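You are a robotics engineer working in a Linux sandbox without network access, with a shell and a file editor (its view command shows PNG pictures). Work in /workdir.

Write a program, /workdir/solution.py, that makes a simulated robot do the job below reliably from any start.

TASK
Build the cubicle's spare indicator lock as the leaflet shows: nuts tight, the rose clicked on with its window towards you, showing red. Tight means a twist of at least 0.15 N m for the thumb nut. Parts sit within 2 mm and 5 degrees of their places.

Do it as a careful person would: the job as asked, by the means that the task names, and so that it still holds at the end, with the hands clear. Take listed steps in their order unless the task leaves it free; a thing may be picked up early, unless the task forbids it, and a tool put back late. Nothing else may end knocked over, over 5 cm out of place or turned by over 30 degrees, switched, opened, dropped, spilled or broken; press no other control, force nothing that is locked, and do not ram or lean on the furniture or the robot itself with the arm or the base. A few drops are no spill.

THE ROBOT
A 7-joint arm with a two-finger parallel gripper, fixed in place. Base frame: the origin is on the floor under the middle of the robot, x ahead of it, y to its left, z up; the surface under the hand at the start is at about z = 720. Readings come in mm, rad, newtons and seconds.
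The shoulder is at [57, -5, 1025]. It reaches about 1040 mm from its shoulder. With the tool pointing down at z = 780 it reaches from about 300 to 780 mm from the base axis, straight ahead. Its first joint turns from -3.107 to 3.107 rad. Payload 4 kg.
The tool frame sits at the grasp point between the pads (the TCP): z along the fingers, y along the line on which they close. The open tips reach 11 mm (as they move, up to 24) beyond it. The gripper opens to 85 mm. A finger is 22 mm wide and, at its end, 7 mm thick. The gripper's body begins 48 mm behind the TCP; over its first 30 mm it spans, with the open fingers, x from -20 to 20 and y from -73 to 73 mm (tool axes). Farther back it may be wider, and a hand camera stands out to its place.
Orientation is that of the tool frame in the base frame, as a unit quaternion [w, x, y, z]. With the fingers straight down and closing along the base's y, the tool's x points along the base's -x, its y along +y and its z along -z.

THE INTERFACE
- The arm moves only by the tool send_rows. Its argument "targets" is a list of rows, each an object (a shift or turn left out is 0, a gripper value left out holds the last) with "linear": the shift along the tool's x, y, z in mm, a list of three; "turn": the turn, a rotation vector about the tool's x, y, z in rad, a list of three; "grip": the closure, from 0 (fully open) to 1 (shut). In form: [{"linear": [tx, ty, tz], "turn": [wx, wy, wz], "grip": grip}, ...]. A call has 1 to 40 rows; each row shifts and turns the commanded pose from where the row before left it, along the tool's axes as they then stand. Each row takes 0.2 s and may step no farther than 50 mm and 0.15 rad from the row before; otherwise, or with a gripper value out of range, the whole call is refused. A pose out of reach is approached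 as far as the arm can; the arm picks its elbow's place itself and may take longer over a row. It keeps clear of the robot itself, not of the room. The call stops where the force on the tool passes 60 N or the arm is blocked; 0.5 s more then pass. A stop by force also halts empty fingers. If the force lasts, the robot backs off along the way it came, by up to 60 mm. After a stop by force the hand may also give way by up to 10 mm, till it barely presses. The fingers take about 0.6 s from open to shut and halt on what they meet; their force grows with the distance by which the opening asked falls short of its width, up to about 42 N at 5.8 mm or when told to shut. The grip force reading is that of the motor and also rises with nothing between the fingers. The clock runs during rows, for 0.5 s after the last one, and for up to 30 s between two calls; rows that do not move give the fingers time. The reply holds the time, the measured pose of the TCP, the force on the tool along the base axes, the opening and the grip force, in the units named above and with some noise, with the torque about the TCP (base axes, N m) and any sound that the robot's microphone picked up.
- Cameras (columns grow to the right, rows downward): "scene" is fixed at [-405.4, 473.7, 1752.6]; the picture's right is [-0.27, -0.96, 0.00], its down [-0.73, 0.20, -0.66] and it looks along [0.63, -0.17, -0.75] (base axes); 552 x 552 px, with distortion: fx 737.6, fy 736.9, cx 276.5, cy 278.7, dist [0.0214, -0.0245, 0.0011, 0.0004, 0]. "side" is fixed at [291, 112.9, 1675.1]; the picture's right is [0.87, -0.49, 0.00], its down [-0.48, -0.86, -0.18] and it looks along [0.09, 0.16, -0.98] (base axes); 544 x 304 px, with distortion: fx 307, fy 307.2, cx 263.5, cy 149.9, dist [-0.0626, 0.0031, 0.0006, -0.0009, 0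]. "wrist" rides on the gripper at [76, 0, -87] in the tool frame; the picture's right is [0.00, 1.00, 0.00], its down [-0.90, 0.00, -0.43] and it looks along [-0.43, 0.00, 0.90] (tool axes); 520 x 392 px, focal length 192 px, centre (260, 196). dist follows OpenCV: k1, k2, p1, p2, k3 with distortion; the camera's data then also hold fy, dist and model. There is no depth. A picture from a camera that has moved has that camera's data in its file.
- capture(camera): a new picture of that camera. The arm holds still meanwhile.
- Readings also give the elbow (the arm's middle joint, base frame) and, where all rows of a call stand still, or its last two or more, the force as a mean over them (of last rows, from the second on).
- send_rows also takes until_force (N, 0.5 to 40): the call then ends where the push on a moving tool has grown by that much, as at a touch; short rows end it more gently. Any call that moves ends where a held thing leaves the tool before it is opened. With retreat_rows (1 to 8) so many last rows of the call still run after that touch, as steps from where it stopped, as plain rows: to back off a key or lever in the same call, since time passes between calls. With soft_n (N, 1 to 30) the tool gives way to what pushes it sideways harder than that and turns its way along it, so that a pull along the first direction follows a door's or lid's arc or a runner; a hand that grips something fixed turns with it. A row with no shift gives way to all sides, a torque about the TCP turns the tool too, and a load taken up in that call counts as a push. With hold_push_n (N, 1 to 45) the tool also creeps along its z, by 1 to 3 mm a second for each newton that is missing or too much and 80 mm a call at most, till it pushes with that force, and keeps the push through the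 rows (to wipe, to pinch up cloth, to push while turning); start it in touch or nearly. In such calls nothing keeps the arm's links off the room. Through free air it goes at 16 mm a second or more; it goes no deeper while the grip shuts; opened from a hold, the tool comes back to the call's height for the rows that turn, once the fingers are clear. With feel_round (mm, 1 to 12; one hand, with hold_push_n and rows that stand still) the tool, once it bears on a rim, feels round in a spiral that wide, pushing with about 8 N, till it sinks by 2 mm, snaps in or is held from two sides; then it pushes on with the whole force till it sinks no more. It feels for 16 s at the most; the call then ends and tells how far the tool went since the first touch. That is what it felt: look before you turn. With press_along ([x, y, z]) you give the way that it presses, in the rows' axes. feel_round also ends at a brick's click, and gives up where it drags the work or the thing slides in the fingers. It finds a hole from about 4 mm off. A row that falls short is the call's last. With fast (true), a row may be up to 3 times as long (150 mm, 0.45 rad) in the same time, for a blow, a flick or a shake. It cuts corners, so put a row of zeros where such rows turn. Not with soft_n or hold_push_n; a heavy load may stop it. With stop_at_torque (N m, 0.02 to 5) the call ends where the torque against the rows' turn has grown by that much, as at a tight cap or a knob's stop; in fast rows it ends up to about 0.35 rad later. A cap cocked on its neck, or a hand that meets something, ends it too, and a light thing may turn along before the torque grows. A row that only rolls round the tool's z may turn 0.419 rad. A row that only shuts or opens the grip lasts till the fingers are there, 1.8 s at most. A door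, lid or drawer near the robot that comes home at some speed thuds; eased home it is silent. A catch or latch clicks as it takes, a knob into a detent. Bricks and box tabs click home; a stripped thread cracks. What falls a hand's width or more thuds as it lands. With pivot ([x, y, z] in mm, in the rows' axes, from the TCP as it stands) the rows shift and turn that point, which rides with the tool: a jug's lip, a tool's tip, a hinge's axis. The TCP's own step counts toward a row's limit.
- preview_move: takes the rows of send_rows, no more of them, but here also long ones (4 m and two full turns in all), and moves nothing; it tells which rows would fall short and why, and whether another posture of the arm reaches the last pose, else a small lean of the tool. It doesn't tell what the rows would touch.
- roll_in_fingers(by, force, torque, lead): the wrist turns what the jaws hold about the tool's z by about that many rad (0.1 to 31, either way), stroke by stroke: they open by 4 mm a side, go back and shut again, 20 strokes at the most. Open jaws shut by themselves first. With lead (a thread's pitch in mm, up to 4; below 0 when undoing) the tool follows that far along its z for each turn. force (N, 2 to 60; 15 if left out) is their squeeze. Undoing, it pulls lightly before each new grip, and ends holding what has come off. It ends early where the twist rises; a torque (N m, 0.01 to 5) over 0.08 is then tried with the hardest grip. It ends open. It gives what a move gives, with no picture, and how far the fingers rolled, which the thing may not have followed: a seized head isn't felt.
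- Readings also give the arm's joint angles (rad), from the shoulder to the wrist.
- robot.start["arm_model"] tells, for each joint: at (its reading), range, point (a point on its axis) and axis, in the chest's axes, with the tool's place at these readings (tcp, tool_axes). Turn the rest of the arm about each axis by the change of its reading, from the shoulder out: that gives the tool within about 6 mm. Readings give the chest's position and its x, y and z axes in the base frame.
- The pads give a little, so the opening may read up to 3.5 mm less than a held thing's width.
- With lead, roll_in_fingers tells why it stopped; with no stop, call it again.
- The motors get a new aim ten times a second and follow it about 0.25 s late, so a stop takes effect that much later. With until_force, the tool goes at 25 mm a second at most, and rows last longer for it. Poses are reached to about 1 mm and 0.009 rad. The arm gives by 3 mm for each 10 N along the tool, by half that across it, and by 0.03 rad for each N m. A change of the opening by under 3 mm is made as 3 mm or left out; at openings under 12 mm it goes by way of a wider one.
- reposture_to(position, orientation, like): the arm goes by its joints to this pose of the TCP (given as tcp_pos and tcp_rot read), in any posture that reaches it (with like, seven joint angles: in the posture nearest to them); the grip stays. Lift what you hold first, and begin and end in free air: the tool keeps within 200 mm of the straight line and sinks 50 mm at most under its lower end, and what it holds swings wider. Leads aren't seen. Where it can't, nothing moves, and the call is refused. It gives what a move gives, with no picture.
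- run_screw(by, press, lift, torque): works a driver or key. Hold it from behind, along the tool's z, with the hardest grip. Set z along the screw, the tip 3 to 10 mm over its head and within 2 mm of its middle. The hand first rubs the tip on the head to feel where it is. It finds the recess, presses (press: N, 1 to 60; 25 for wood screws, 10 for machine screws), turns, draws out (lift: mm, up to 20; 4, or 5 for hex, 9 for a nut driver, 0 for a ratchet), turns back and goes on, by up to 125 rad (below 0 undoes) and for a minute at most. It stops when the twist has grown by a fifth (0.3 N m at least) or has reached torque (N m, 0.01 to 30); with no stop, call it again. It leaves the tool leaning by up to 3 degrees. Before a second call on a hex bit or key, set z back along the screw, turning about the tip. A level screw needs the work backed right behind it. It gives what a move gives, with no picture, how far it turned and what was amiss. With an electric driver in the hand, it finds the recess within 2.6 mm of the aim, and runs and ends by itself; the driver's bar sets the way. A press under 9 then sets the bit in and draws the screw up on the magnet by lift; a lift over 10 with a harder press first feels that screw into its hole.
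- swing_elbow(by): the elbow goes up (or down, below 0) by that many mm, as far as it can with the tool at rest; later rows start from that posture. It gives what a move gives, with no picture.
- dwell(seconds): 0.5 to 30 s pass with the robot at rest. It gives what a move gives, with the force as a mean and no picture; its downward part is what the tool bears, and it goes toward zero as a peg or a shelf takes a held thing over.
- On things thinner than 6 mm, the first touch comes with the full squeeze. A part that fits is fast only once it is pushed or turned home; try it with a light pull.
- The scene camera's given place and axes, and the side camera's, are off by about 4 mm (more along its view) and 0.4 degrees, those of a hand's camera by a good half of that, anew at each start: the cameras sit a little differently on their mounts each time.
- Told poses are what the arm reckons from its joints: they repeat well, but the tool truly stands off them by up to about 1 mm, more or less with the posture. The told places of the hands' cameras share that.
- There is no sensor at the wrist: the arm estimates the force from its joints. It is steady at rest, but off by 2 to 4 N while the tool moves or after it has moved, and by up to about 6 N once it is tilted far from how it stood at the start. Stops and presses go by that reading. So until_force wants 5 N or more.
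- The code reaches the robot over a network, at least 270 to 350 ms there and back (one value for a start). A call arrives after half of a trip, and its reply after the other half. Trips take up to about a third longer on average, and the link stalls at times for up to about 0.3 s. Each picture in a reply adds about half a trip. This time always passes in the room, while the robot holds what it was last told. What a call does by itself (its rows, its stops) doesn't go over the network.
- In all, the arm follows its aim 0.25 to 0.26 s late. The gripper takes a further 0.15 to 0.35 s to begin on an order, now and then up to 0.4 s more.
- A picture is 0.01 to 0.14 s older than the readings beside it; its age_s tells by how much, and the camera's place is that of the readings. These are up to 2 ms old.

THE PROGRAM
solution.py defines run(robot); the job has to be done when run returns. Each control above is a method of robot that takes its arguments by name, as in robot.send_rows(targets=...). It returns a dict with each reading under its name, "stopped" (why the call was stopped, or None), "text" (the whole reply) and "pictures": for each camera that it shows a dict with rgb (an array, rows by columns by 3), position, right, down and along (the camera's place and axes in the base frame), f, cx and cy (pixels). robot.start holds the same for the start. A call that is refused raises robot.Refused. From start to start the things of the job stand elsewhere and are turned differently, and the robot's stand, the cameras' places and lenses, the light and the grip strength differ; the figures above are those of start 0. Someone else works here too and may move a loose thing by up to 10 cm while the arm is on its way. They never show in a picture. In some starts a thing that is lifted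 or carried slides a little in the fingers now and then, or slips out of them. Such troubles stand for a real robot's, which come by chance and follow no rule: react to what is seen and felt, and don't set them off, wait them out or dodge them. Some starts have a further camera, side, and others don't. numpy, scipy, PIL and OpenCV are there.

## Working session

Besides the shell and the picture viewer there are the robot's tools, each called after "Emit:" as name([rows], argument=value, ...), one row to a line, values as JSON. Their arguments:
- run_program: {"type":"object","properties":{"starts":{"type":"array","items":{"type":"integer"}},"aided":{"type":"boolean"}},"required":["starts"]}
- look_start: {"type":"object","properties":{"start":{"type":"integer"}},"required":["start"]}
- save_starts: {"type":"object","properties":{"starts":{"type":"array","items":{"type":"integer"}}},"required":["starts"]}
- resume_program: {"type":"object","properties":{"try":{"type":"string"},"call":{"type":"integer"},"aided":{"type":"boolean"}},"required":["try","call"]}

Start 0 reads:
time: 0.0
tcp_pos: [476.2, 68.9, 1041.3]
tcp_rot: [0.0, -0.001, 1.0, 0.0]
force: [0.0, 0.0, 0.0]
moment: [0.0, 0.0, 0.0]
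finger_gap: 85.1
finger_force: 0.1
joint angles: [-0.545, 0.49, -1.107, 1.515, 0.442, 1.408, 2.559]
elbow: [221.2, -107.8, 1399.2]
chest position: [0.0, 0.0, 1024.8]
chest axes: [[1.0, 0.0002, 0.0], [-0.0002, 1.0, 0.0], [0.0, 0.0, 1.0]]
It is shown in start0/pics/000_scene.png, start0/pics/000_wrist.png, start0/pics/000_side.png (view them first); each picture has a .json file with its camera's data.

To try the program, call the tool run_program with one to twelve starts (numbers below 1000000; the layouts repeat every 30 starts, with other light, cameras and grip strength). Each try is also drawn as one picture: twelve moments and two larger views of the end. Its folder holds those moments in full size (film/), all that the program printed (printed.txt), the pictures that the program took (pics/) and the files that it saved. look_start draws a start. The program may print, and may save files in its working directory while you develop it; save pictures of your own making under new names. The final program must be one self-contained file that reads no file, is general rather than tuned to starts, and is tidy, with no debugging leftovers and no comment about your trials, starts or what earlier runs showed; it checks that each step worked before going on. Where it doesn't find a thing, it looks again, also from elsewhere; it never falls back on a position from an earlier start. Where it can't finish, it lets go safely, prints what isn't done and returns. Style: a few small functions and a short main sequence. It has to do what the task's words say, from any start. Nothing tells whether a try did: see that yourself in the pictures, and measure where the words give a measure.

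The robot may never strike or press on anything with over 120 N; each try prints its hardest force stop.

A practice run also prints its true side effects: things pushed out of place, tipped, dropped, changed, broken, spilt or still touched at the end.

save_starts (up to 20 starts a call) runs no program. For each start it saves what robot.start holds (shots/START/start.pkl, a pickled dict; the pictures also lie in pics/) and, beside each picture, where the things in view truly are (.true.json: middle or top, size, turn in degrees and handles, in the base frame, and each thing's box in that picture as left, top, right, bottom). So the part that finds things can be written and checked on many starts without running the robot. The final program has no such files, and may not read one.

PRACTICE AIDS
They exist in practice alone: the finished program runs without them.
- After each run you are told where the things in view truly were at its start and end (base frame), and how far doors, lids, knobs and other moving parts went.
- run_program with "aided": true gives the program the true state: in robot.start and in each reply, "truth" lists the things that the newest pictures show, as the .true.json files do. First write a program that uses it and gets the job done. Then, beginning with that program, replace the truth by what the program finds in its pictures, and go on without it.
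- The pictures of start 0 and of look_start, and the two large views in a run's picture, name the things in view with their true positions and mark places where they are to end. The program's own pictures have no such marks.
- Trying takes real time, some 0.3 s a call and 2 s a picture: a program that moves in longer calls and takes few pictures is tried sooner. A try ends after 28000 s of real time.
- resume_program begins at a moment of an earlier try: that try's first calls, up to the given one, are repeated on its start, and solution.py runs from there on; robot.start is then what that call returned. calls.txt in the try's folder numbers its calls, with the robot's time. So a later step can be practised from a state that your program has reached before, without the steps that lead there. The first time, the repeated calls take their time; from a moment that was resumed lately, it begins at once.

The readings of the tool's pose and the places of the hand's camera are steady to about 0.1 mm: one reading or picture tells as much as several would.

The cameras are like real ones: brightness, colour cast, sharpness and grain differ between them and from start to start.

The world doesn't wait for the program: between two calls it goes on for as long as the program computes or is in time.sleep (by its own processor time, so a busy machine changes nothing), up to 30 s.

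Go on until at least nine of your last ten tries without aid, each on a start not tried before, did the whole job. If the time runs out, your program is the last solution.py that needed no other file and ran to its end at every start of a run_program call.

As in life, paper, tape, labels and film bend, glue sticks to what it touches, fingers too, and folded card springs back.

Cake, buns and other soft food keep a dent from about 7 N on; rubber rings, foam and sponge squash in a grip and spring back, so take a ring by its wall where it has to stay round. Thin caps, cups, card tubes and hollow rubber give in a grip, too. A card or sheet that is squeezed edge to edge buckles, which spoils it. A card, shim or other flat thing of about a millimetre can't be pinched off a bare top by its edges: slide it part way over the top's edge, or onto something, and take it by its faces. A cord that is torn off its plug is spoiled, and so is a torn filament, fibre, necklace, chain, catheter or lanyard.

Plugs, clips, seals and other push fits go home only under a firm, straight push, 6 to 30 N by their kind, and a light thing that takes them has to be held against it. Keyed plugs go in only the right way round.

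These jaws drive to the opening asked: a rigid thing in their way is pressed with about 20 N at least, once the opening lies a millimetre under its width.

```bash
cd /workdir; ls -laR . | head -50; cat start0/pics/*.json
```

```text
.:
total 16
drwxr-xr-x  4 agent agent 4096 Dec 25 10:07 .
drwxr-xr-x 22 root  root  4096 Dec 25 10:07 ..
drwxr-xr-x  2 agent agent 4096 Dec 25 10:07 pics
drwxr-xr-x  3 agent agent 4096 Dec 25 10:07 start0

./pics:
total 8
drwxr-xr-x 2 agent agent 4096 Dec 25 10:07 .
drwxr-xr-x 4 agent agent 4096 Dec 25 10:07 ..

./start0:
total 12
drwxr-xr-x 3 agent agent 4096 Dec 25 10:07 .
drwxr-xr-x 4 agent agent 4096 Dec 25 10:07 ..
drwxr-xr-x 2 agent agent 4096 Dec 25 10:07 pics

./start0/pics:
total 948
drwxr-xr-x 2 agent agent   4096 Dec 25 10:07 .
drwxr-xr-x 3 agent agent   4096 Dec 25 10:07 ..
-rw-r--r-- 1 agent agent    275 Jan  1  1970 000_scene.json
-rw-r--r-- 1 agent agent 386966 Jan  1  1970 000_scene.png
-rw-r--r-- 1 agent agent    275 Jan  1  1970 000_side.json
-rw-r--r-- 1 agent agent 265491 Jan  1  1970 000_side.png
-rw-r--r-- 1 agent agent    193 Jan  1  1970 000_wrist.json
-rw-r--r-- 1 agent agent 293928 Jan  1  1970 000_wrist.png
{"position": [-405.4, 473.7, 1752.6], "right": [-0.2661, -0.9639, 0.0], "down": [-0.7268, 0.2007, -0.6569], "along": [0.6332, -0.1748, -0.754], "f": 737.6, "cx": 276.5, "cy": 278.7, "fy": 736.9, "dist": [0.0214, -0.0245, 0.0011, 0.0004, 0], "model": "radial", "age_s": 0.118}{"position": [291.0, 112.9, 1675.1], "right": [0.8702, -0.4926, 0.0], "down": [-0.4843, -0.8555, -0.1832], "along": [0.0903, 0.1594, -0.9831], "f": 307.0, "cx": 263.5, "cy": 149.9, "fy": 307.2, "dist": [-0.0626, 0.0031, 0.0006, -0.0009, 0], "model": "radial", "age_s": 0.103}{"position": [401.0, 67.8, 1127.7], "right": [-0.0004, 1.0, 0.0014],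 "down": [0.9023, -0.0002, 0.4313], "along": [0.4313, 0.0014, -0.9023], "f": 192.2, "cx": 260.0, "cy": 196.0, "age_s": 0.043}
```

View /workdir/start0/pics/000_scene.png

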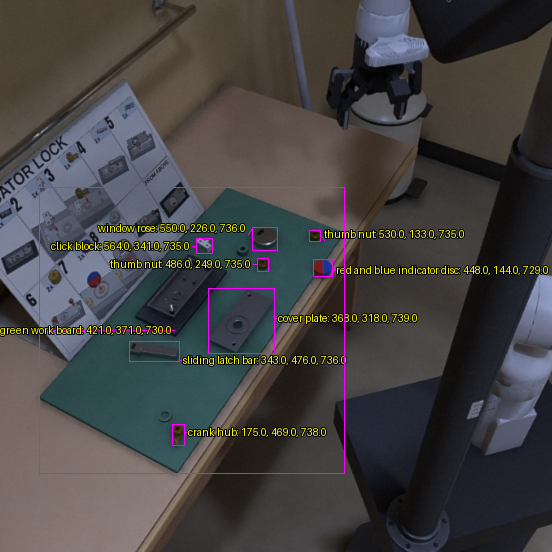

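View /workdir/start0/pics/000_wrist.png

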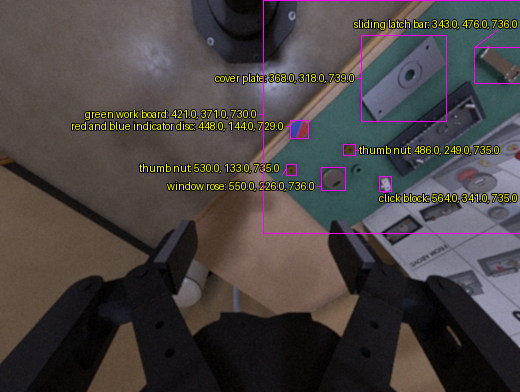

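View /workdir/start0/pics/000_side.png

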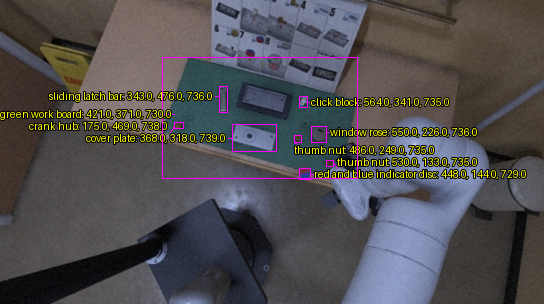

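Emit:
save_starts(starts=[0,1,2,3,4,5,6,7,8,9,10,11,12,13,14,15,16,17,18,19])

```text
shots/0: start.pkl, pics/000_scene.true.json, pics/000_wrist.true.json, pics/000_side.true.json
shots/1: start.pkl, pics/000_scene.true.json, pics/000_wrist.true.json, pics/000_side.true.json
shots/2: start.pkl, pics/000_scene.true.json, pics/000_wrist.true.json, pics/000_side.true.json
shots/3: start.pkl, pics/000_scene.true.json, pics/000_wrist.true.json, pics/000_side.true.json
shots/4: start.pkl, pics/000_scene.true.json, pics/000_wrist.true.json, pics/000_side.true.json
shots/5: start.pkl, pics/000_scene.true.json, pics/000_wrist.true.json, pics/000_side.true.json
shots/6: start.pkl, pics/000_scene.true.json, pics/000_wrist.true.json, pics/000_side.true.json
shots/7: start.pkl, pics/000_scene.true.json, pics/000_wrist.true.json, pics/000_side.true.json
shots/8: start.pkl, pics/000_scene.true.json, pics/000_wrist.true.json, pics/000_side.true.json
shots/9: start.pkl, pics/000_scene.true.json, pics/000_wrist.true.json, pics/000_side.true.json
shots/10: start.pkl, pics/000_scene.true.json, pics/000_wrist.true.json, pics/000_side.true.json
shots/11: start.pkl, pics/000_scene.true.json, pics/000_wrist.true.json, pics/000_side.true.json
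shots/12: start.pkl, pics/000_scene.true.json, pics/000_wrist.true.json, pics/000_side.true.json
shots/13: start.pkl, pics/000_scene.true.json, pics/000_wrist.true.json, pics/000_side.true.json
shots/14: start.pkl, pics/000_scene.true.json, pics/000_wrist.true.json, pics/000_side.true.json
shots/15: start.pkl, pics/000_scene.true.json, pics/000_wrist.true.json, pics/000_side.true.json
shots/16: start.pkl, pics/000_scene.true.json, pics/000_wrist.true.json, pics/000_side.true.json
shots/17: start.pkl, pics/000_scene.true.json, pics/000_wrist.true.json, pics/000_side.true.json
shots/18: start.pkl, pics/000_scene.true.json, pics/000_wrist.true.json, pics/000_side.true.json
shots/19: start.pkl, pics/000_scene.true.json, pics/000_wrist.true.json, pics/000_side.true.json
```

```bash
cd /workdir; ls -R shots | head -30; cat shots/0/pics/*scene*.true.json; python3 -c "
import pickle
d=pickle.load(open('shots/0/start.pkl','rb'))
for k,v in d.items():
    if k!='pictures': print(k, v)
for k,v in d['pictures'].items(): print(k, {a:b for a,b in v.items() if a!='rgb'})
"; nproc; free -g; python3 -V; pip list 2>/dev/null
```

```text
shots:
0
1
10
11
12
13
14
15
16
17
18
19
2
3
4
5
6
7
8
9

shots/0:
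pics
start.pkl

shots/0/pics:
000_scene.json
000_scene.png
000_scene.true.json
{"time_s": 0.0, "things": [{"name": "click block", "centre": [564.0, 341.0, 735.0], "size": [18.0, 30.0, 13.0], "yaw": -56.0, "tilt": 0, "foot_top_z": [729.0, 742.0], "box": [196, 238, 212, 253]}, {"name": "crank hub", "centre": [175.0, 469.0, 738.0], "size": [30.0, 18.0, 19.0], "yaw": 157.0, "tilt": 0, "foot_top_z": [729.0, 748.0], "box": [172, 424, 184, 445]}, {"name": "sliding latch bar", "centre": [343.0, 476.0, 736.0], "size": [82.0, 20.0, 14.0], "yaw": -115.0, "tilt": 0, "foot_top_z": [729.0, 742.0], "box": [129, 341, 179, 361]}, {"name": "cover plate", "centre": [368.0, 318.0, 739.0], "size": [130.0, 56.0, 5.0], "yaw": -45.0, "tilt": 0, "foot_top_z": [737.0, 742.0], "box": [208, 288, 274, 353]}, {"name": "red and blue indicator disc", "centre": [448.0, 144.0, 729.0], "size": [34.0, 34.0, 18.0], "yaw": 164.0, "tilt": 0, "foot_top_z": [720.0, 738.0], "box": [313, 259, 332, 276]}, {"name": "thumb nut", "centre": [486.0, 249.0, 735.0], "size": [20.0, 21.0, 12.0], "yaw": -132.0, "tilt": 0, "foot_top_z": [729.0, 741.0], "box": [257, 258, 268, 271]}, {"name": "thumb nut", "centre": [530.0, 133.0, 735.0], "size": [20.0, 21.0, 12.0], "yaw": -64.0, "tilt": 0, "foot_top_z": [729.0, 741.0], "box": [309, 230, 320, 241]}, {"name": "window rose", "centre": [550.0, 226.0, 736.0], "size": [48.0, 48.0, 14.0], "yaw": 126.0, "tilt": 0, "foot_top_z": [729.0, 743.0], "box": [252, 227, 277, 250]}, {"name": "green work board", "centre": [421.0, 371.0, 730.0], "size": [580.0, 270.0, 21.0], "yaw": -45.0, "tilt": 0, "foot_top_z": [720.0, 741.0], "box": [39, 187, 344, 473]}]}stopped None
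text time: 0.0
tcp_pos: [476.2, 68.9, 1041.3]
tcp_rot: [0.0, -0.001, 1.0, 0.0]
force: [0.0, 0.0, 0.0]
moment: [0.0, 0.0, 0.0]
finger_gap: 85.1
finger_force: 0.1
joint angles: [-0.545, 0.49, -1.107, 1.515, 0.442, 1.408, 2.559]
elbow: [221.2, -107.8, 1399.2]
chest position: [0.0, 0.0, 1024.8]
chest axes: [[1.0, 0.0002, 0.0], [-0.0002, 1.0, 0.0], [0.0, 0.0, 1.0]]
time 0.0
tcp_pos [476.2, 68.9, 1041.3]
tcp_rot [0.0, -0.001, 1.0, 0.0]
force [0.0, 0.0, 0.0]
moment [0.0, 0.0, 0.0]
finger_gap 85.1
finger_force 0.1
joint angles [-0.545, 0.49, -1.107, 1.515, 0.442, 1.408, 2.559]
elbow [221.2, -107.8, 1399.2]
chest position [0.0, 0.0, 1024.8]
chest axes [[1.0, 0.0002, 0.0], [-0.0002, 1.0, 0.0], [0.0, 0.0, 1.0]]
arm_model {'at': [-0.54542, 0.49061, -1.10619, 1.5146, 0.4407, 1.40848, 2.55813], 'range': [[-3.05433, 3.05433], [-2.19911, 2.19911], [-3.05433, 3.05433], [0.03491, 2.53073], [-3.05433, 3.05433], [-2.04204, 2.04204], [-3.05433, 3.05433]], 'point': [[60.0, 0.0, -128.4], [57.2, -4.6, 0.0], [138.7, -61.5, 185.6], [220.6, -107.9, 373.8], [389.3, 10.7, 342.9], [476.4, 68.6, 325.8], [476.3, 68.8, 158.3]], 'axis': [[0.0, 0.0, 1.0], [0.5187, 0.8549, 0.0], [-0.4029, 0.2444, -0.882], [-0.4417, 0.7921, 0.4213], [-0.823, -0.5447, 0.1613], [-0.5519, 0.8339, 0.0003], [-0.0001, -0.0004, 1.0]], 'slides': [False, False, False, False, False, False, False], 'tcp': [476.3, 68.8, 16.3], 'tool_axes': [[-1.0, -0.0011, -0.0001], [-0.0011, 1.0, 0.0004], [0.0001, 0.0004, -1.0]]}
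scene {'position': array([-405.4,  473.7, 1752.6]), 'right': array([-0.2661, -0.9639,  0.    ]), 'down': array([-0.7268,  0.2007, -0.6569]), 'along': array([ 0.6332, -0.1748, -0.754 ]), 'f': 737.6, 'cx': 276.5, 'cy': 278.7, 'fy': 736.9, 'dist': array([ 0.0214, -0.0245,  0.0011,  0.0004,  0.    ]), 'model': 'radial', 'age_s': 0.118}
wrist {'position': array([ 401. ,   67.8, 1127.7]), 'right': array([-4.0e-04,  1.0e+00,  1.4e-03]), 'down': array([ 9.023e-01, -2.000e-04,  4.313e-01]), 'along': array([ 0.4313,  0.0014, -0.9023]), 'f': 192.2, 'cx': 260.0, 'cy': 196.0, 'age_s': 0.043}
side {'position': array([ 291. ,  112.9, 1675.1]), 'right': array([ 0.8702, -0.4926,  0.    ]), 'down': array([-0.4843, -0.8555, -0.1832]), 'along': array([ 0.0903,  0.1594, -0.9831]), 'f': 307.0, 'cx': 263.5, 'cy': 149.9, 'fy': 307.2, 'dist': array([-0.0626,  0.0031,  0.0006, -0.0009,  0.    ]), 'model': 'radial', 'age_s': 0.103}
2
               total        used        free      shared  buff/cache   available
Mem:               3           0           3           0           0           3
Swap:              0           0           0
Python 3.13.15
```

Emit:
save_starts(starts=[20,21,22,23,24,25,26,27,28,29])

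```text
shots/20: start.pkl, pics/000_scene.true.json, pics/000_wrist.true.json, pics/000_side.true.json
shots/21: start.pkl, pics/000_scene.true.json, pics/000_wrist.true.json, pics/000_side.true.json
shots/22: start.pkl, pics/000_scene.true.json, pics/000_wrist.true.json, pics/000_side.true.json
shots/23: start.pkl, pics/000_scene.true.json, pics/000_wrist.true.json, pics/000_side.true.json
shots/24: start.pkl, pics/000_scene.true.json, pics/000_wrist.true.json, pics/000_side.true.json
shots/25: start.pkl, pics/000_scene.true.json, pics/000_wrist.true.json, pics/000_side.true.json
shots/26: start.pkl, pics/000_scene.true.json, pics/000_wrist.true.json, pics/000_side.true.json
shots/27: start.pkl, pics/000_scene.true.json, pics/000_wrist.true.json, pics/000_side.true.json
shots/28: start.pkl, pics/000_scene.true.json, pics/000_wrist.true.json, pics/000_side.true.json
shots/29: start.pkl, pics/000_scene.true.json, pics/000_wrist.true.json, pics/000_side.true.json
```

```bash
cd /workdir; cat > summ.py <<'E'
import pickle, json, glob
for s in range(30):
    d=pickle.load(open(f'shots/{s}/start.pkl','rb'))
    th={}
    for f in sorted(glob.glob(f'shots/{s}/pics/*.true.json')):
        for t in json.load(open(f))['things']:
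            th[(t['name'],tuple(t['centre']))]=t
    print(s, d['tcp_pos'], d['tcp_rot'], list(d['pictures']), d['pictures']['scene']['rgb'].shape, d['pictures']['wrist']['rgb'].shape, d['pictures']['wrist']['f'])
    for k,t in sorted(th.items()):
        print('    ',t['name'],t['centre'],t['size'],t['yaw'],t['tilt'],t['foot_top_z'])
E
python3 summ.py | head -170; python3 -c "import cv2,scipy,numpy;print(cv2.__version__,scipy.__version__,numpy.__version__)"; python3 -c "import matplotlib"; python3 -c "import torch"; python3 -c "import sklearn"; which gcc g++ cc
```

```text
0 [476.2, 68.9, 1041.3] [0.0, -0.001, 1.0, 0.0] ['scene', 'wrist', 'side'] (552, 552, 3) (392, 520, 3) 192.2
     click block [564.0, 341.0, 735.0] [18.0, 30.0, 13.0] -56.0 0 [729.0, 742.0]
     cover plate [368.0, 318.0, 739.0] [130.0, 56.0, 5.0] -45.0 0 [737.0, 742.0]
     crank hub [175.0, 469.0, 738.0] [30.0, 18.0, 19.0] 157.0 0 [729.0, 748.0]
     green work board [421.0, 371.0, 730.0] [580.0, 270.0, 21.0] -45.0 0 [720.0, 741.0]
     red and blue indicator disc [448.0, 144.0, 729.0] [34.0, 34.0, 18.0] 164.0 0 [720.0, 738.0]
     sliding latch bar [343.0, 476.0, 736.0] [82.0, 20.0, 14.0] -115.0 0 [729.0, 742.0]
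     thumb nut [486.0, 249.0, 735.0] [20.0, 21.0, 12.0] -132.0 0 [729.0, 741.0]
     thumb nut [530.0, 133.0, 735.0] [20.0, 21.0, 12.0] -64.0 0 [729.0, 741.0]
     window rose [550.0, 226.0, 736.0] [48.0, 48.0, 14.0] 126.0 0 [729.0, 743.0]
1 [283.2, 422.6, 1030.3] [0.0, 0.0, 1.0, 0.0] ['scene', 'wrist', 'side'] (552, 552, 3) (392, 520, 3) 192.2
     click block [382.0, 496.0, 735.0] [18.0, 30.0, 13.0] -109.0 0 [729.0, 742.0]
     cover plate [474.0, 424.0, 739.0] [130.0, 56.0, 5.0] -45.0 0 [737.0, 742.0]
     crank hub [320.0, 623.0, 738.0] [30.0, 18.0, 19.0] -11.0 0 [729.0, 748.0]
     green work board [527.0, 477.0, 730.0] [580.0, 270.0, 21.0] -45.0 0 [720.0, 741.0]
     lock case [562.0, 513.0, 750.0] [170.0, 86.0, 42.0] -45.0 0 [729.0, 771.0]
     red and blue indicator disc [633.0, 318.0, 738.0] [34.0, 34.0, 18.0] 173.0 0 [729.0, 747.0]
     sliding latch bar [424.0, 636.0, 736.0] [82.0, 20.0, 14.0] -35.0 0 [729.0, 742.0]
     thumb nut [557.0, 267.0, 735.0] [20.0, 21.0, 12.0] -133.0 0 [729.0, 741.0]
     thumb nut [670.0, 287.0, 735.0] [20.0, 21.0, 12.0] -43.0 0 [729.0, 741.0]
     window rose [740.0, 382.0, 736.0] [48.0, 48.0, 14.0] 45.0 0 [729.0, 743.0]
2 [484.2, -96.4, 1078.3] [-0.001, 0.0, 1.0, 0.0] ['scene', 'wrist', 'side'] (552, 552, 3) (392, 520, 3) 192.2
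     click block [314.0, 416.0, 735.0] [18.0, 30.0, 13.0] 49.0 0 [729.0, 742.0]
     cover plate [474.0, 283.0, 739.0] [130.0, 56.0, 5.0] -45.0 0 [737.0, 742.0]
     crank hub [372.0, 330.0, 738.0] [30.0, 18.0, 19.0] 157.0 0 [729.0, 748.0]
     red and blue indicator disc [434.0, 232.0, 729.0] [34.0, 34.0, 18.0] 54.0 0 [720.0, 738.0]
     sliding latch bar [387.0, 405.0, 736.0] [82.0, 20.0, 14.0] 132.0 0 [729.0, 742.0]
     thumb nut [561.0, 275.0, 735.0] [20.0, 21.0, 12.0] 125.0 0 [729.0, 741.0]
     thumb nut [677.0, 175.0, 735.0] [20.0, 21.0, 12.0] -130.0 0 [729.0, 741.0]
     window rose [630.0, 51.0, 734.0] [48.0, 48.0, 14.0] -13.0 19 [720.0, 749.0]
3 [412.8, 325.8, 1000.4] [0.0, 0.0, 1.0, 0.0] ['scene', 'wrist', 'side'] (552, 552, 3) (392, 520, 3) 192.2
     click block [278.0, 378.0, 732.0] [18.0, 30.0, 13.0] -68.0 22 [719.0, 744.0]
     cover plate [474.0, 283.0, 739.0] [130.0, 56.0, 5.0] -45.0 0 [737.0, 742.0]
     crank hub [230.0, 416.0, 727.0] [30.0, 18.0, 19.0] 102.0 98 [715.0, 740.0]
     green work board [527.0, 336.0, 730.0] [580.0, 270.0, 21.0] -45.0 0 [720.0, 741.0]
     lock case [562.0, 371.0, 750.0] [170.0, 86.0, 42.0] -45.0 0 [729.0, 771.0]
     lock leaflet [688.0, 512.0, 853.0] [420.0, 193.0, 265.0] -46.0 0 [720.0, 985.0]
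     red and blue indicator disc [684.0, 161.0, 738.0] [34.0, 34.0, 18.0] -55.0 0 [729.0, 747.0]
     sliding latch bar [447.0, 468.0, 736.0] [82.0, 20.0, 14.0] 118.0 0 [729.0, 742.0]
     thumb nut [325.0, 326.0, 730.0] [20.0, 21.0, 12.0] 131.0 90 [720.0, 740.0]
     thumb nut [488.0, 187.0, 735.0] [20.0, 21.0, 12.0] -13.0 0 [729.0, 741.0]
     window rose [683.0, 313.0, 736.0] [48.0, 48.0, 14.0] -134.0 0 [729.0, 743.0]
4 [360.7, 286.0, 1031.9] [0.001, 0.001, 1.0, 0.001] ['scene', 'wrist', 'side'] (552, 552, 3) (392, 520, 3) 192.2
     click block [291.0, 599.0, 735.0] [18.0, 30.0, 13.0] -33.0 0 [729.0, 742.0]
     cover plate [368.0, 318.0, 739.0] [130.0, 56.0, 5.0] -45.0 0 [737.0, 742.0]
     crank hub [215.0, 463.0, 738.0] [30.0, 18.0, 19.0] 66.0 0 [729.0, 748.0]
     green work board [421.0, 371.0, 730.0] [580.0, 270.0, 21.0] -45.0 0 [720.0, 741.0]
     lock case [456.0, 407.0, 750.0] [170.0, 86.0, 42.0] -45.0 0 [729.0, 771.0]
     lock leaflet [606.0, 523.0, 853.0] [420.0, 193.0, 265.0] -46.0 0 [720.0, 985.0]
     red and blue indicator disc [426.0, 229.0, 738.0] [34.0, 34.0, 18.0] -138.0 0 [729.0, 747.0]
     sliding latch bar [298.0, 473.0, 736.0] [82.0, 20.0, 14.0] 117.0 0 [729.0, 742.0]
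     thumb nut [482.0, 171.0, 735.0] [20.0, 21.0, 12.0] -98.0 0 [729.0, 741.0]
     thumb nut [514.0, 78.0, 731.0] [20.0, 21.0, 12.0] 56.0 42 [719.0, 743.0]
     window rose [588.0, 215.0, 736.0] [48.0, 48.0, 14.0] 174.0 0 [729.0, 743.0]
5 [410.5, 269.3, 1071.6] [0.0, 0.0, 1.0, 0.0] ['scene', 'wrist', 'side'] (552, 552, 3) (392, 520, 3) 192.2
     click block [465.0, 221.0, 735.0] [18.0, 30.0, 13.0] 138.0 0 [729.0, 742.0]
     cover plate [403.0, 283.0, 739.0] [130.0, 56.0, 5.0] -45.0 0 [737.0, 742.0]
     crank hub [284.0, 486.0, 738.0] [30.0, 18.0, 19.0] 110.0 0 [729.0, 748.0]
     green work board [456.0, 336.0, 730.0] [580.0, 270.0, 21.0] -45.0 0 [720.0, 741.0]
     lock case [491.0, 371.0, 750.0] [170.0, 86.0, 42.0] -45.0 0 [729.0, 771.0]
     lock leaflet [539.0, 595.0, 853.0] [420.0, 193.0, 265.0] -45.0 0 [720.0, 985.0]
     red and blue indicator disc [508.0, 182.0, 738.0] [34.0, 34.0, 18.0] -13.0 0 [729.0, 747.0]
     sliding latch bar [358.0, 475.0, 736.0] [82.0, 20.0, 14.0] -54.0 0 [729.0, 742.0]
     thumb nut [545.0, 100.0, 735.0] [20.0, 21.0, 12.0] 93.0 0 [729.0, 741.0]
     thumb nut [583.0, 178.0, 735.0] [20.0, 21.0, 12.0] -89.0 0 [729.0, 741.0]
     window rose [602.0, 255.0, 736.0] [48.0, 48.0, 14.0] 39.0 0 [729.0, 743.0]
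6 [543.1, -12.3, 1004.1] [0.0, 0.0, 1.0, 0.0] ['scene', 'wrist', 'side'] (552, 552, 3) (392, 520, 3) 192.2
     click block [247.0, 411.0, 735.0] [18.0, 30.0, 13.0] 109.0 0 [729.0, 742.0]
     cover plate [368.0, 318.0, 739.0] [130.0, 56.0, 5.0] -45.0 0 [737.0, 742.0]
     crank hub [321.0, 254.0, 727.0] [30.0, 18.0, 19.0] -34.0 97 [715.0, 740.0]
     red and blue indicator disc [401.0, 210.0, 738.0] [34.0, 34.0, 18.0] 58.0 0 [729.0, 747.0]
     sliding latch bar [352.0, 506.0, 736.0] [82.0, 20.0, 14.0] -86.0 0 [729.0, 742.0]
     thumb nut [195.0, 416.0, 735.0] [20.0, 21.0, 12.0] -132.0 0 [729.0, 741.0]
     thumb nut [448.0, 255.0, 735.0] [20.0, 21.0, 12.0] 101.0 0 [729.0, 741.0]
     window rose [593.0, 336.0, 736.0] [48.0, 48.0, 14.0] -47.0 0 [729.0, 743.0]
7 [267.1, 374.1, 1000.0] [0.0, 0.0, 1.0, 0.0] ['scene', 'wrist', 'side'] (552, 552, 3) (392, 520, 3) 192.2
     click block [419.0, 495.0, 735.0] [18.0, 30.0, 13.0] -88.0 0 [729.0, 742.0]
     cover plate [544.0, 283.0, 739.0] [130.0, 56.0, 5.0] -45.0 0 [737.0, 742.0]
     crank hub [564.0, 466.0, 738.0] [30.0, 18.0, 19.0] 69.0 0 [729.0, 748.0]
     green work board [597.0, 336.0, 730.0] [580.0, 270.0, 21.0] -45.0 0 [720.0, 741.0]
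     lock case [633.0, 371.0, 750.0] [170.0, 86.0, 42.0] -45.0 0 [729.0, 771.0]
     red and blue indicator disc [450.0, 344.0, 738.0] [34.0, 34.0, 18.0] -57.0 0 [729.0, 747.0]
     sliding latch bar [465.0, 440.0, 736.0] [82.0, 20.0, 14.0] -139.0 0 [729.0, 742.0]
     thumb nut [588.0, 159.0, 735.0] [20.0, 21.0, 12.0] 114.0 0 [729.0, 741.0]
     thumb nut [685.0, 199.0, 735.0] [20.0, 21.0, 12.0] 83.0 0 [729.0, 741.0]
     window rose [677.0, 74.0, 736.0] [48.0, 48.0, 14.0] 48.0 0 [729.0, 743.0]
8 [539.8, -138.2, 968.5] [-0.001, 0.002, 1.0, 0.0] ['scene', 'wrist', 'side'] (552, 552, 3) (392, 520, 3) 192.2
     click block [483.0, 123.0, 735.0] [18.0, 30.0, 13.0] 131.0 0 [729.0, 742.0]
     cover plate [435.0, -85.0, 739.0] [130.0, 56.0, 5.0] -90.0 0 [737.0, 742.0]
     crank hub [374.0, -114.0, 738.0] [30.0, 18.0, 19.0] 116.0 0 [729.0, 748.0]
     green work board [510.0, -85.0, 730.0] [580.0, 270.0, 21.0] -90.0 0 [720.0, 741.0]
     lock case [560.0, -85.0, 750.0] [170.0, 86.0, 42.0] -90.0 0 [729.0, 771.0]
     lock leaflet [745.0, -85.0, 853.0] [420.0, 193.0, 265.0] -90.0 0 [720.0, 985.0]
     red and blue indicator disc [419.0, 51.0, 738.0] [34.0, 34.0, 18.0] 148.0 0 [729.0, 747.0]
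     sliding latch bar [558.0, 69.0, 736.0] [82.0, 20.0, 14.0] 38.0 0 [729.0, 742.0]
     thumb nut [362.0, -248.0, 730.0] [20.0, 21.0, 12.0] 65.0 90 [717.0, 743.0]
     thumb nut [581.0, -265.0, 735.0] [20.0, 21.0, 12.0] 31.0 0 [729.0, 741.0]
     window rose [498.0, -320.0, 736.0] [48.0, 48.0, 14.0] -152.0 0 [729.0, 743.0]
9 [483.7, 247.4, 1038.6] [0.001, -0.001, 1.0, 0.0] ['scene', 'wrist', 'side'] (552, 552, 3) (392, 520, 3) 192.2
     click block [314.0, 359.0, 735.0] [18.0, 30.0, 13.0] -108.0 0 [729.0, 742.0]
     cover plate [509.0, 177.0, 739.0] [130.0, 56.0, 5.0] -45.0 0 [737.0, 742.0]
     crank hub [357.0, 254.0, 738.0] [30.0, 18.0, 19.0] -113.0 0 [729.0, 748.0]
     green work board [562.0, 230.0, 730.0] [580.0, 270.0, 21.0] -45.0 0 [720.0, 741.0]
     lock case [597.0, 265.0, 750.0] [170.0, 86.0, 42.0] -45.0 0 [729.0, 771.0]
     lock leaflet [740.0, 395.0, 853.0] [420.0, 193.0, 265.0] -45.0 0 [720.0, 985.0]
     red and blue indicator disc [715.0, 171.0, 738.0] [34.0, 34.0, 18.0] 133.0 0 [729.0, 747.0]
     sliding latch bar [421.0, 361.0, 736.0] [82.0, 20.0, 14.0] -77.0 0 [729.0, 742.0]
     thumb nut [433.0, 256.0, 735.0] [20.0, 21.0, 12.0] 2.0 0 [729.0, 741.0]
     thumb nut [641.0, 149.0, 735.0] [20.0, 21.0, 12.0] 166.0 0 [729.0, 741.0]
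     window rose [713.0, 36.0, 736.0] [48.0, 48.0, 14.0] -31.0 0 [729.0, 743.0]
10 [375.4, 264.9, 1022.5] [0.0, 0.0, 1.0, 0.0] ['scene', 'wrist', 'side'] (552, 552, 3) (392, 520, 3) 192.2
     click block [321.0, 511.0, 735.0] [18.0, 30.0, 13.0] -64.0 0 [729.0, 742.0]
     cover plate [438.0, 248.0, 739.0] [130.0, 56.0, 5.0] -45.0 0 [737.0, 742.0]
     crank hub [324.0, 385.0, 738.0] [30.0, 18.0, 19.0] -165.0 0 [729.0, 748.0]
     green work board [491.0, 301.0, 730.0] [580.0, 270.0, 21.0] -45.0 0 [720.0, 741.0]
     lock case [527.0, 336.0, 750.0] [170.0, 86.0, 42.0] -45.0 0 [729.0, 771.0]
     lock leaflet [657.0, 467.0, 853.0] [420.0, 193.0, 265.0] -45.0 0 [720.0, 985.0]
     red and blue indicator disc [435.0, 489.0, 738.0] [34.0, 34.0, 18.0] 59.0 0 [729.0, 747.0]
     sliding latch bar [389.0, 460.0, 736.0] [82.0, 20.0, 14.0] -35.0 0 [729.0, 742.0]
     thumb nut [481.0, 160.0, 735.0] [20.0, 21.0, 12.0] 126.0 0 [729.0, 741.0]
     thumb nut [542.0, 183.0, 735.0] [20.0, 21.0, 12.0] -179.0 0 [729.0, 741.0]
     window rose [600.0, 161.0, 736.0] [48.0, 48.0, 14.0] 58.0 0 [729.0, 743.0]
11 [192.4, 435.3, 1033.9] [0.0, 0.0, 1.0, 0.0] ['scene', 'wrist', 'side'] (552, 552, 3) (392, 520, 3) 192.2
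     click block [284.0, 375.0, 732.0] [18.0, 30.0, 13.0] 82.0 24 [720.0, 745.0]
     cover plate [403.0, 354.0, 739.0] [130.0, 56.0, 5.0] -45.0 0 [737.0, 742.0]
     crank hub [143.0, 502.0, 734.0] [30.0, 18.0, 19.0] -74.0 96 [717.0, 752.0]
     green work board [456.0, 407.0, 730.0] [580.0, 270.0, 21.0] -45.0 0 [720.0, 741.0]
     lock case [491.0, 442.0, 750.0] [170.0, 86.0, 42.0] -45.0 0 [729.0, 771.0]
     red and blue indicator disc [547.0, 281.0, 738.0] [34.0, 34.0, 18.0] 51.0 0 [729.0, 747.0]
     sliding latch bar [381.0, 537.0, 736.0] [82.0, 20.0, 14.0] -14.0 0 [729.0, 742.0]
     thumb nut [547.0, 160.0, 735.0] [20.0, 21.0, 12.0] 87.0 0 [729.0, 741.0]
     thumb nut [605.0, 386.0, 735.0] [20.0, 21.0, 12.0] -6.0 0 [729.0, 741.0]
     window rose [655.0, 339.0, 736.0] [48.0, 48.0, 14.0] -72.0 0 [729.0, 743.0]
12 [378.2, 249.3, 981.4] [0.0, 0.0, 1.0, 0.0] ['scene', 'wrist', 'side'] (552, 552, 3) (392, 520, 3) 192.2
     click block [487.0, 193.0, 735.0] [18.0, 30.0, 13.0] -77.0 0 [729.0, 742.0]
     cover plate [438.0, 318.0, 739.0] [130.0, 56.0, 5.0] -45.0 0 [737.0, 742.0]
     crank hub [334.0, 546.0, 738.0] [30.0, 18.0, 19.0] -23.0 0 [729.0, 748.0]
     green work board [491.0, 371.0, 730.0] [580.0, 270.0, 21.0] -45.0 0 [720.0, 741.0]
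     lock case [527.0, 407.0, 750.0] [170.0, 86.0, 42.0] -45.0 0 [729.0, 771.0]
     lock leaflet [720.0, 475.0, 853.0] [420.0, 193.0, 265.0] -45.0 0 [720.0, 985.0]
     red and blue indicator disc [570.0, 81.0, 729.0] [34.0, 34.0, 18.0] -77.0 35 [711.0, 746.0]
     sliding latch bar [416.0, 529.0, 736.0] [82.0, 20.0, 14.0] -106.0 0 [729.0, 742.0]
     thumb nut [379.0, 400.0, 735.0] [20.0, 21.0, 12.0] -135.0 0 [729.0, 741.0]
     thumb nut [539.0, 181.0, 735.0] [20.0, 21.0, 12.0] -7.0 0 [729.0, 741.0]
     window rose [650.0, 263.0, 736.0] [48.0, 48.0, 14.0] 173.0 0 [729.0, 743.0]
13 [486.5, -215.9, 1000.1] [0.001, 0.0, 1.0, 0.0] ['scene', 'wrist', 'side'] (552, 552, 3) (392, 520, 3) 192.2
     click block [356.0, 189.0, 735.0] [18.0, 30.0, 13.0] -7.0 0 [729.0, 742.0]
     cover plate [474.0, 142.0, 739.0] [130.0, 56.0, 5.0] -45.0 0 [737.0, 742.0]
     crank hub [329.0, 362.0, 738.0] [30.0, 18.0, 19.0] -61.0 0 [729.0, 748.0]
     red and blue indicator disc [671.0, 156.0, 738.0] [34.0, 34.0, 18.0] -178.0 0 [729.0, 747.0]
     sliding latch bar [419.0, 320.0, 736.0] [82.0, 20.0, 14.0] 168.0 0 [729.0, 742.0]
     thumb nut [510.0, 45.0, 735.0] [20.0, 21.0, 12.0] 3.0 0 [729.0, 741.0]
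     thumb nut [641.0, -45.0, 735.0] [20.0, 21.0, 12.0] -116.0 0 [729.0, 741.0]
     window rose [730.0, 108.0, 736.0] [48.0, 48.0, 14.0] 109.0 0 [729.0, 743.0]
14 [102.5, 449.3, 1034.2] [0.0, 0.0, 1.0, 0.0] ['scene', 'wrist', 'side'] (552, 552, 3) (392, 520, 3) 192.2
     click block [372.0, 499.0, 735.0] [18.0, 30.0, 13.0] -47.0 0 [729.0, 742.0]
     cover plate [474.0, 283.0, 739.0] [130.0, 56.0, 5.0] -45.0 0 [737.0, 742.0]
     crank hub [447.0, 532.0, 738.0] [30.0, 18.0, 19.0] -35.0 0 [729.0, 748.0]
     red and blue indicator disc [597.0, 77.0, 738.0] [34.0, 34.0, 18.0] 22.0 0 [729.0, 747.0]
     sliding latch bar [417.0, 454.0, 736.0] [82.0, 20.0, 14.0] 159.0 0 [729.0, 742.0]
     thumb nut [580.0, 134.0, 735.0] [20.0, 21.0, 12.0] 118.0 0 [729.0, 741.0]
     thumb nut [687.0, 279.0, 735.0] [20.0, 21.0, 12.0] 4.0 0 [729.0, 741.0]
     window rose [689.0, 190.0, 736.0] [48.0, 48.0, 14.0] -94.0 0 [729.0, 743.0]
15 [454.8, 8.7, 1027.0] [0.0, 0.001, 1.0, 0.0] ['scene', 'wrist', 'side'] (552, 552, 3) (392, 520, 3) 192.2
     click block [473.0, 684.0, 735.0] [18.0, 30.0, 13.0] -91.0 0 [729.0, 742.0]
     cover plate [474.0, 424.0, 739.0] [130.0, 56.0, 5.0] -45.0 0 [737.0, 742.0]
     crank hub [302.0, 527.0, 738.0] [30.0, 18.0, 19.0] 164.0 0 [729.0, 748.0]
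     red and blue indicator disc [631.0, 342.0, 738.0] [34.0, 34.0, 18.0] 90.0 0 [729.0, 747.0]
     sliding latch bar [413.0, 599.0, 736.0] [82.0, 20.0, 14.0] -111.0 0 [729.0, 742.0]
     thumb nut [571.0, 381.0, 735.0] [20.0, 21.0, 12.0] 29.0 0 [729.0, 741.0]
4.12.0 1.16.1 2.3.5Traceback (most recent call last):
  File "/workdir/summ.py", line 10, in <module>
    print('    ',t['name'],t['centre'],t['size'],t['yaw'],t['tilt'],t['foot_top_z'])
    ~~~~~^^^^^^^^^^^^^^^^^^^^^^^^^^^^^^^^^^^^^^^^^^^^^^^^^^^^^^^^^^^^^^^^^^^^^^^^^^^
BrokenPipeError: [Errno 32] Broken pipe
Traceback (most recent call last):
  File "<string>", line 1, in <module>
    import matplotlib
ModuleNotFoundError: No module named 'matplotlib'
Traceback (most recent call last):
  File "<string>", line 1, in <module>
    import torch
ModuleNotFoundError: No module named 'torch'
Traceback (most recent call last):
  File "<string>", line 1, in <module>
    import sklearn
ModuleNotFoundError: No module named 'sklearn'
which: no gcc in (/usr/local/sbin:/usr/local/bin:/usr/sbin:/usr/bin:/sbin:/bin)
which: no g++ in (/usr/local/sbin:/usr/local/bin:/usr/sbin:/usr/bin:/sbin:/bin)
which: no cc in (/usr/local/sbin:/usr/local/bin:/usr/sbin:/usr/bin:/sbin:/bin)
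```

```bash
cd /workdir; cat > summ.py <<'E'
import pickle, json, glob, numpy as np
for s in range(30):
    d=pickle.load(open(f'shots/{s}/start.pkl','rb'))
    th={}
    for f in sorted(glob.glob(f'shots/{s}/pics/*.true.json')):
        for t in json.load(open(f))['things']:
            th[(t['name'],tuple(t['centre']))]=t
    cp=[t for t in th.values() if t['name']=='cover plate'][0]
    a=np.radians(cp['yaw']); R=np.array([[np.cos(a),-np.sin(a)],[np.sin(a),np.cos(a)]])
    o=np.array(cp['centre'][:2])+R@np.array([0,75])
    print(s, 'board',o.round(),cp['yaw'], 'tcp',d['tcp_pos'], list(d['pictures']))
    out=[]
    for k,t in sorted(th.items()):
        p=R.T@(np.array(t['centre'][:2])-o)
        if t['name'] in('cover plate','green work board'): continue
        out.append(f"{t['name'].split()[-1]}({p[0]:.0f},{p[1]:.0f}"+(f",z{t['centre'][2]:.0f},T{t['tilt']}" if t['tilt'] or t['foot_top_z'][0]<728 and 'leaflet' not in t['name'] else '')+")")
    print('    ',' '.join(out))
E
python3 summ.py
```

```text
0 board [421. 371.] -45.0 tcp [476.2, 68.9, 1041.3] ['scene', 'wrist', 'side']
     block(122,80) hub(-243,-105) disc(180,-141,z729,T0) bar(-129,19) nut(132,-40) nut(245,-91) rose(194,-11)
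1 board [527. 477.] -45.0 tcp [283.2, 422.6, 1030.3] ['scene', 'wrist', 'side']
     block(-116,-89) hub(-250,-43) case(-1,50) disc(187,-38) bar(-185,40) nut(170,-127) nut(235,-33) rose(218,83)
2 board [527. 336.] -45.0 tcp [484.2, -96.4, 1078.3] ['scene', 'wrist', 'side']
     block(-207,-94) hub(-105,-114) disc(8,-139,z729,T0) bar(-148,-50) nut(67,-19) nut(220,-8) rose(274,-129,z734,T19)
3 board [527. 336.] -45.0 tcp [412.8, 325.8, 1000.4] ['scene', 'wrist', 'side']
     block(-206,-146,z732,T22) hub(-267,-153,z727,T98) case(0,49) leaflet(-11,238) disc(235,-13) bar(-150,37) nut(-136,-150,z730,T90) nut(78,-133) rose(127,94)
4 board [421. 371.] -45.0 tcp [360.7, 286.0, 1031.9] ['scene', 'wrist', 'side']
     block(-253,69) hub(-211,-81) case(-1,50) leaflet(23,238) disc(104,-97) bar(-159,-15) nut(185,-98) nut(273,-141,z731,T42) rose(228,8)
5 board [456. 336.] -45.0 tcp [410.5, 269.3, 1071.6] ['scene', 'wrist', 'side']
     block(88,-75) hub(-228,-16) case(0,49) leaflet(-124,242) disc(146,-72) bar(-168,29) nut(230,-104) nut(202,-22) rose(161,46)
6 board [421. 371.] -45.0 tcp [543.1, -12.3, 1004.1] ['scene', 'wrist', 'side']
     block(-151,-95) hub(12,-153,z727,T97) disc(100,-128) bar(-144,47) nut(-192,-128) nut(101,-63) rose(146,97)
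7 board [597. 336.] -45.0 tcp [267.1, 374.1, 1000.0] ['scene', 'wrist', 'side']
     block(-238,-13) hub(-115,69) case(1,50) disc(-110,-98) bar(-167,-20) nut(119,-132) nut(159,-35) rose(242,-129)
8 board [510. -85.] -90.0 tcp [539.8, -138.2, 968.5] ['scene', 'wrist', 'side']
     block(-208,-27) hub(29,-136) case(0,50) leaflet(0,235) disc(-136,-91) bar(-154,48) nut(163,-148,z730,T90) nut(180,71) rose(235,-12)
9 board [562. 230.] -45.0 tcp [483.7, 247.4, 1038.6] ['scene', 'wrist', 'side']
     block(-267,-84) hub(-162,-128) case(0,49) leaflet(9,242) disc(150,66) bar(-192,-7) nut(-110,-73) nut(113,-1) rose(244,-30)
10 board [491. 301.] -45.0 tcp [375.4, 264.9, 1022.5] ['scene', 'wrist', 'side']
     block(-269,28) hub(-177,-59) case(1,50) leaflet(0,235) disc(-173,93) bar(-185,40) nut(93,-107) nut(120,-47) rose(176,-22)
11 board [456. 407.] -45.0 tcp [192.4, 435.3, 1033.9] ['scene', 'wrist', 'side']
     block(-99,-144,z732,T24) hub(-288,-154,z734,T96) case(0,49) disc(153,-25) bar(-145,39) nut(239,-110) nut(120,90) rose(189,93)
12 board [491. 371.] -45.0 tcp [378.2, 249.3, 981.4] ['scene', 'wrist', 'side']
     block(123,-129) hub(-235,13) case(0,51) leaflet(88,235) disc(261,-149,z729,T35) bar(-165,59) nut(-100,-59) nut(168,-100) rose(189,36)
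13 board [527. 195.] -45.0 tcp [486.5, -215.9, 1000.1] ['scene', 'wrist', 'side']
     block(-117,-125) hub(-258,-22) disc(129,74) bar(-165,12) nut(94,-118) nut(250,-89) rose(205,82)
14 board [527. 336.] -45.0 tcp [102.5, 449.3, 1034.2] ['scene', 'wrist', 'side']
     block(-225,6) hub(-195,82) disc(233,-134) bar(-161,6) nut(180,-105) nut(153,73) rose(218,11)
15 board [527. 477.] -45.0 tcp [454.8, 8.7, 1027.0] ['scene', 'wrist', 'side']
     block(-185,108) hub(-194,-124) disc(169,-22) bar(-167,6) nut(99,-37) nut(165,-86) rose(261,-134)
16 board [527. 195.] -45.0 tcp [204.9, 412.1, 995.3] ['scene', 'wrist', 'side']
     block(-252,-17) hub(-206,-127) disc(255,117) bar(-155,29) nut(105,-74) nut(136,95) rose(228,20)
17 board [527. 336.] -45.0 tcp [543.4, 7.9, 981.6] ['scene', 'wrist', 'side']
     block(-67,-141,z733,T28) hub(-252,-107) case(0,49) disc(126,14,z738,T34) bar(-170,3) nut(95,-115) nut(240,-86) rose(209,-14)
18 board [456. 407.] -45.0 tcp [354.7, 292.6, 1074.8] ['scene', 'wrist', 'side']
     block(-268,-76) hub(-182,104) case(0,49) disc(192,39) bar(-199,51) nut(209,-13) nut(149,108) rose(189,-88)
19 board [527. 265.] -45.0 tcp [451.3, 88.0, 1028.7] ['scene', 'wrist', 'side']
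     block(121,-22) hub(-266,17) case(-1,50) disc(127,-127) bar(-150,47) nut(75,-141,z731,T42) nut(263,-141,z731,T39) rose(204,-86)
20 board [385. 336.] -45.0 tcp [118.1, 444.2, 1060.1] ['scene', 'wrist', 'side']
     block(-301,-25,z726,T0) hub(-241,-149,z729,T47) case(1,50) disc(281,-134) bar(-131,3) nut(88,-142,z731,T47) nut(166,-74) rose(148,3)
21 board [527. 407.] -45.0 tcp [-1.4, 459.6, 1013.6] ['scene', 'wrist', 'side']
     block(-245,-81) hub(-286,-26) disc(-153,-92) bar(-152,18) nut(92,-96) nut(96,-54) rose(240,64)
22 board [597. 407.] -45.0 tcp [474.1, 18.9, 1011.6] ['scene', 'wrist', 'side']
     block(-262,-65) hub(-216,-119) disc(237,-96) bar(-173,-26) nut(99,-51) nut(144,-31) rose(141,80)
23 board [421. 301.] -45.0 tcp [490.3, 234.7, 989.3] ['scene', 'wrist', 'side']
     block(-157,95) hub(-267,-76) case(0,49) leaflet(0,235) disc(229,-133) bar(-135,-15) nut(138,-124) nut(156,86) rose(252,49)
24 board [421. 371.] -45.0 tcp [439.6, 135.4, 1034.0] ['scene', 'wrist', 'side']
     block(-264,-63) hub(-206,-152,z729,T47) case(-1,50) disc(132,83) bar(-151,34) nut(125,-22) nut(243,-72) rose(175,-87)
25 board [491. 371.] -45.0 tcp [457.4, -49.8, 1078.4] ['scene', 'wrist', 'side']
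     block(-262,-35) hub(-149,-66) disc(218,45) bar(-144,16) nut(102,-21) nut(227,110) rose(248,-19)
26 board [562. 301.] -45.0 tcp [300.4, 364.0, 992.3] ['scene', 'wrist', 'side']
     block(-103,-96) hub(-142,-156,z727,T100) case(0,49) disc(124,-5,z738,T34) bar(-185,40) nut(95,-73) nut(62,-17) rose(230,8)
27 board [527. 336.] -45.0 tcp [541.6, -45.3, 1009.4] ['scene', 'wrist', 'side']
     block(-262,-51) hub(-243,56) disc(120,34) bar(-168,28) nut(264,-134) nut(252,-65) rose(199,71)
28 board [597. 265.] -45.0 tcp [512.7, -182.9, 996.7] ['scene', 'wrist', 'side']
     block(-257,54) hub(-185,-73) disc(217,-122) bar(-185,40) nut(135,-114) nut(148,76) rose(205,4)
29 board [456. 336.] -45.0 tcp [519.5, 61.6, 991.3] ['scene', 'wrist', 'side']
     block(-171,-100) hub(-252,-56) case(0,49) disc(164,-127) bar(-185,40) nut(-93,-102) nut(169,28) rose(202,85)
```

Emit:
look_start(start=3)

```text
time: 0.0
tcp_pos: [412.8, 325.8, 1000.4]
tcp_rot: [0.0, 0.0, 1.0, 0.0]
force: [0.0, 0.0, 0.0]
moment: [0.0, 0.0, 0.0]
finger_gap: 85.2
finger_force: 0.0
joint angles: [0.649, 0.45, -0.143, 1.431, 0.065, 1.265, 2.342]
elbow: [207.9, 105.9, 1403.9]
chest position: [-0.0, 0.1, 1024.8]
chest axes: [[1.0, 0.0, 0.0], [0.0, 1.0, 0.0], [0.0, 0.0, 1.0]]
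pictures: runs/003_start3/pics/000_scene.png, runs/003_start3/pics/000_wrist.png, runs/003_start3/pics/000_side.png
```

```bash
cd /workdir; cat > up.py <<'E'
import sys, cv2
# up.py in out x0 y0 x1 y1 scale
a=sys.argv
im=cv2.imread(a[1])
if len(a)>4:
    x0,y0,x1,y1=map(int,a[3:7]); im=im[y0:y1,x0:x1]; s=float(a[7])
else: s=float(a[3])
cv2.imwrite(a[2],cv2.resize(im,None,fx=s,fy=s,interpolation=cv2.INTER_CUBIC))
E
mkdir -p v; python3 up.py shots/3/pics/000_scene.png v/a.png 2;  python3 up.py shots/3/pics/000_wrist.png v/b.png 2
```

```text
(no output)
```

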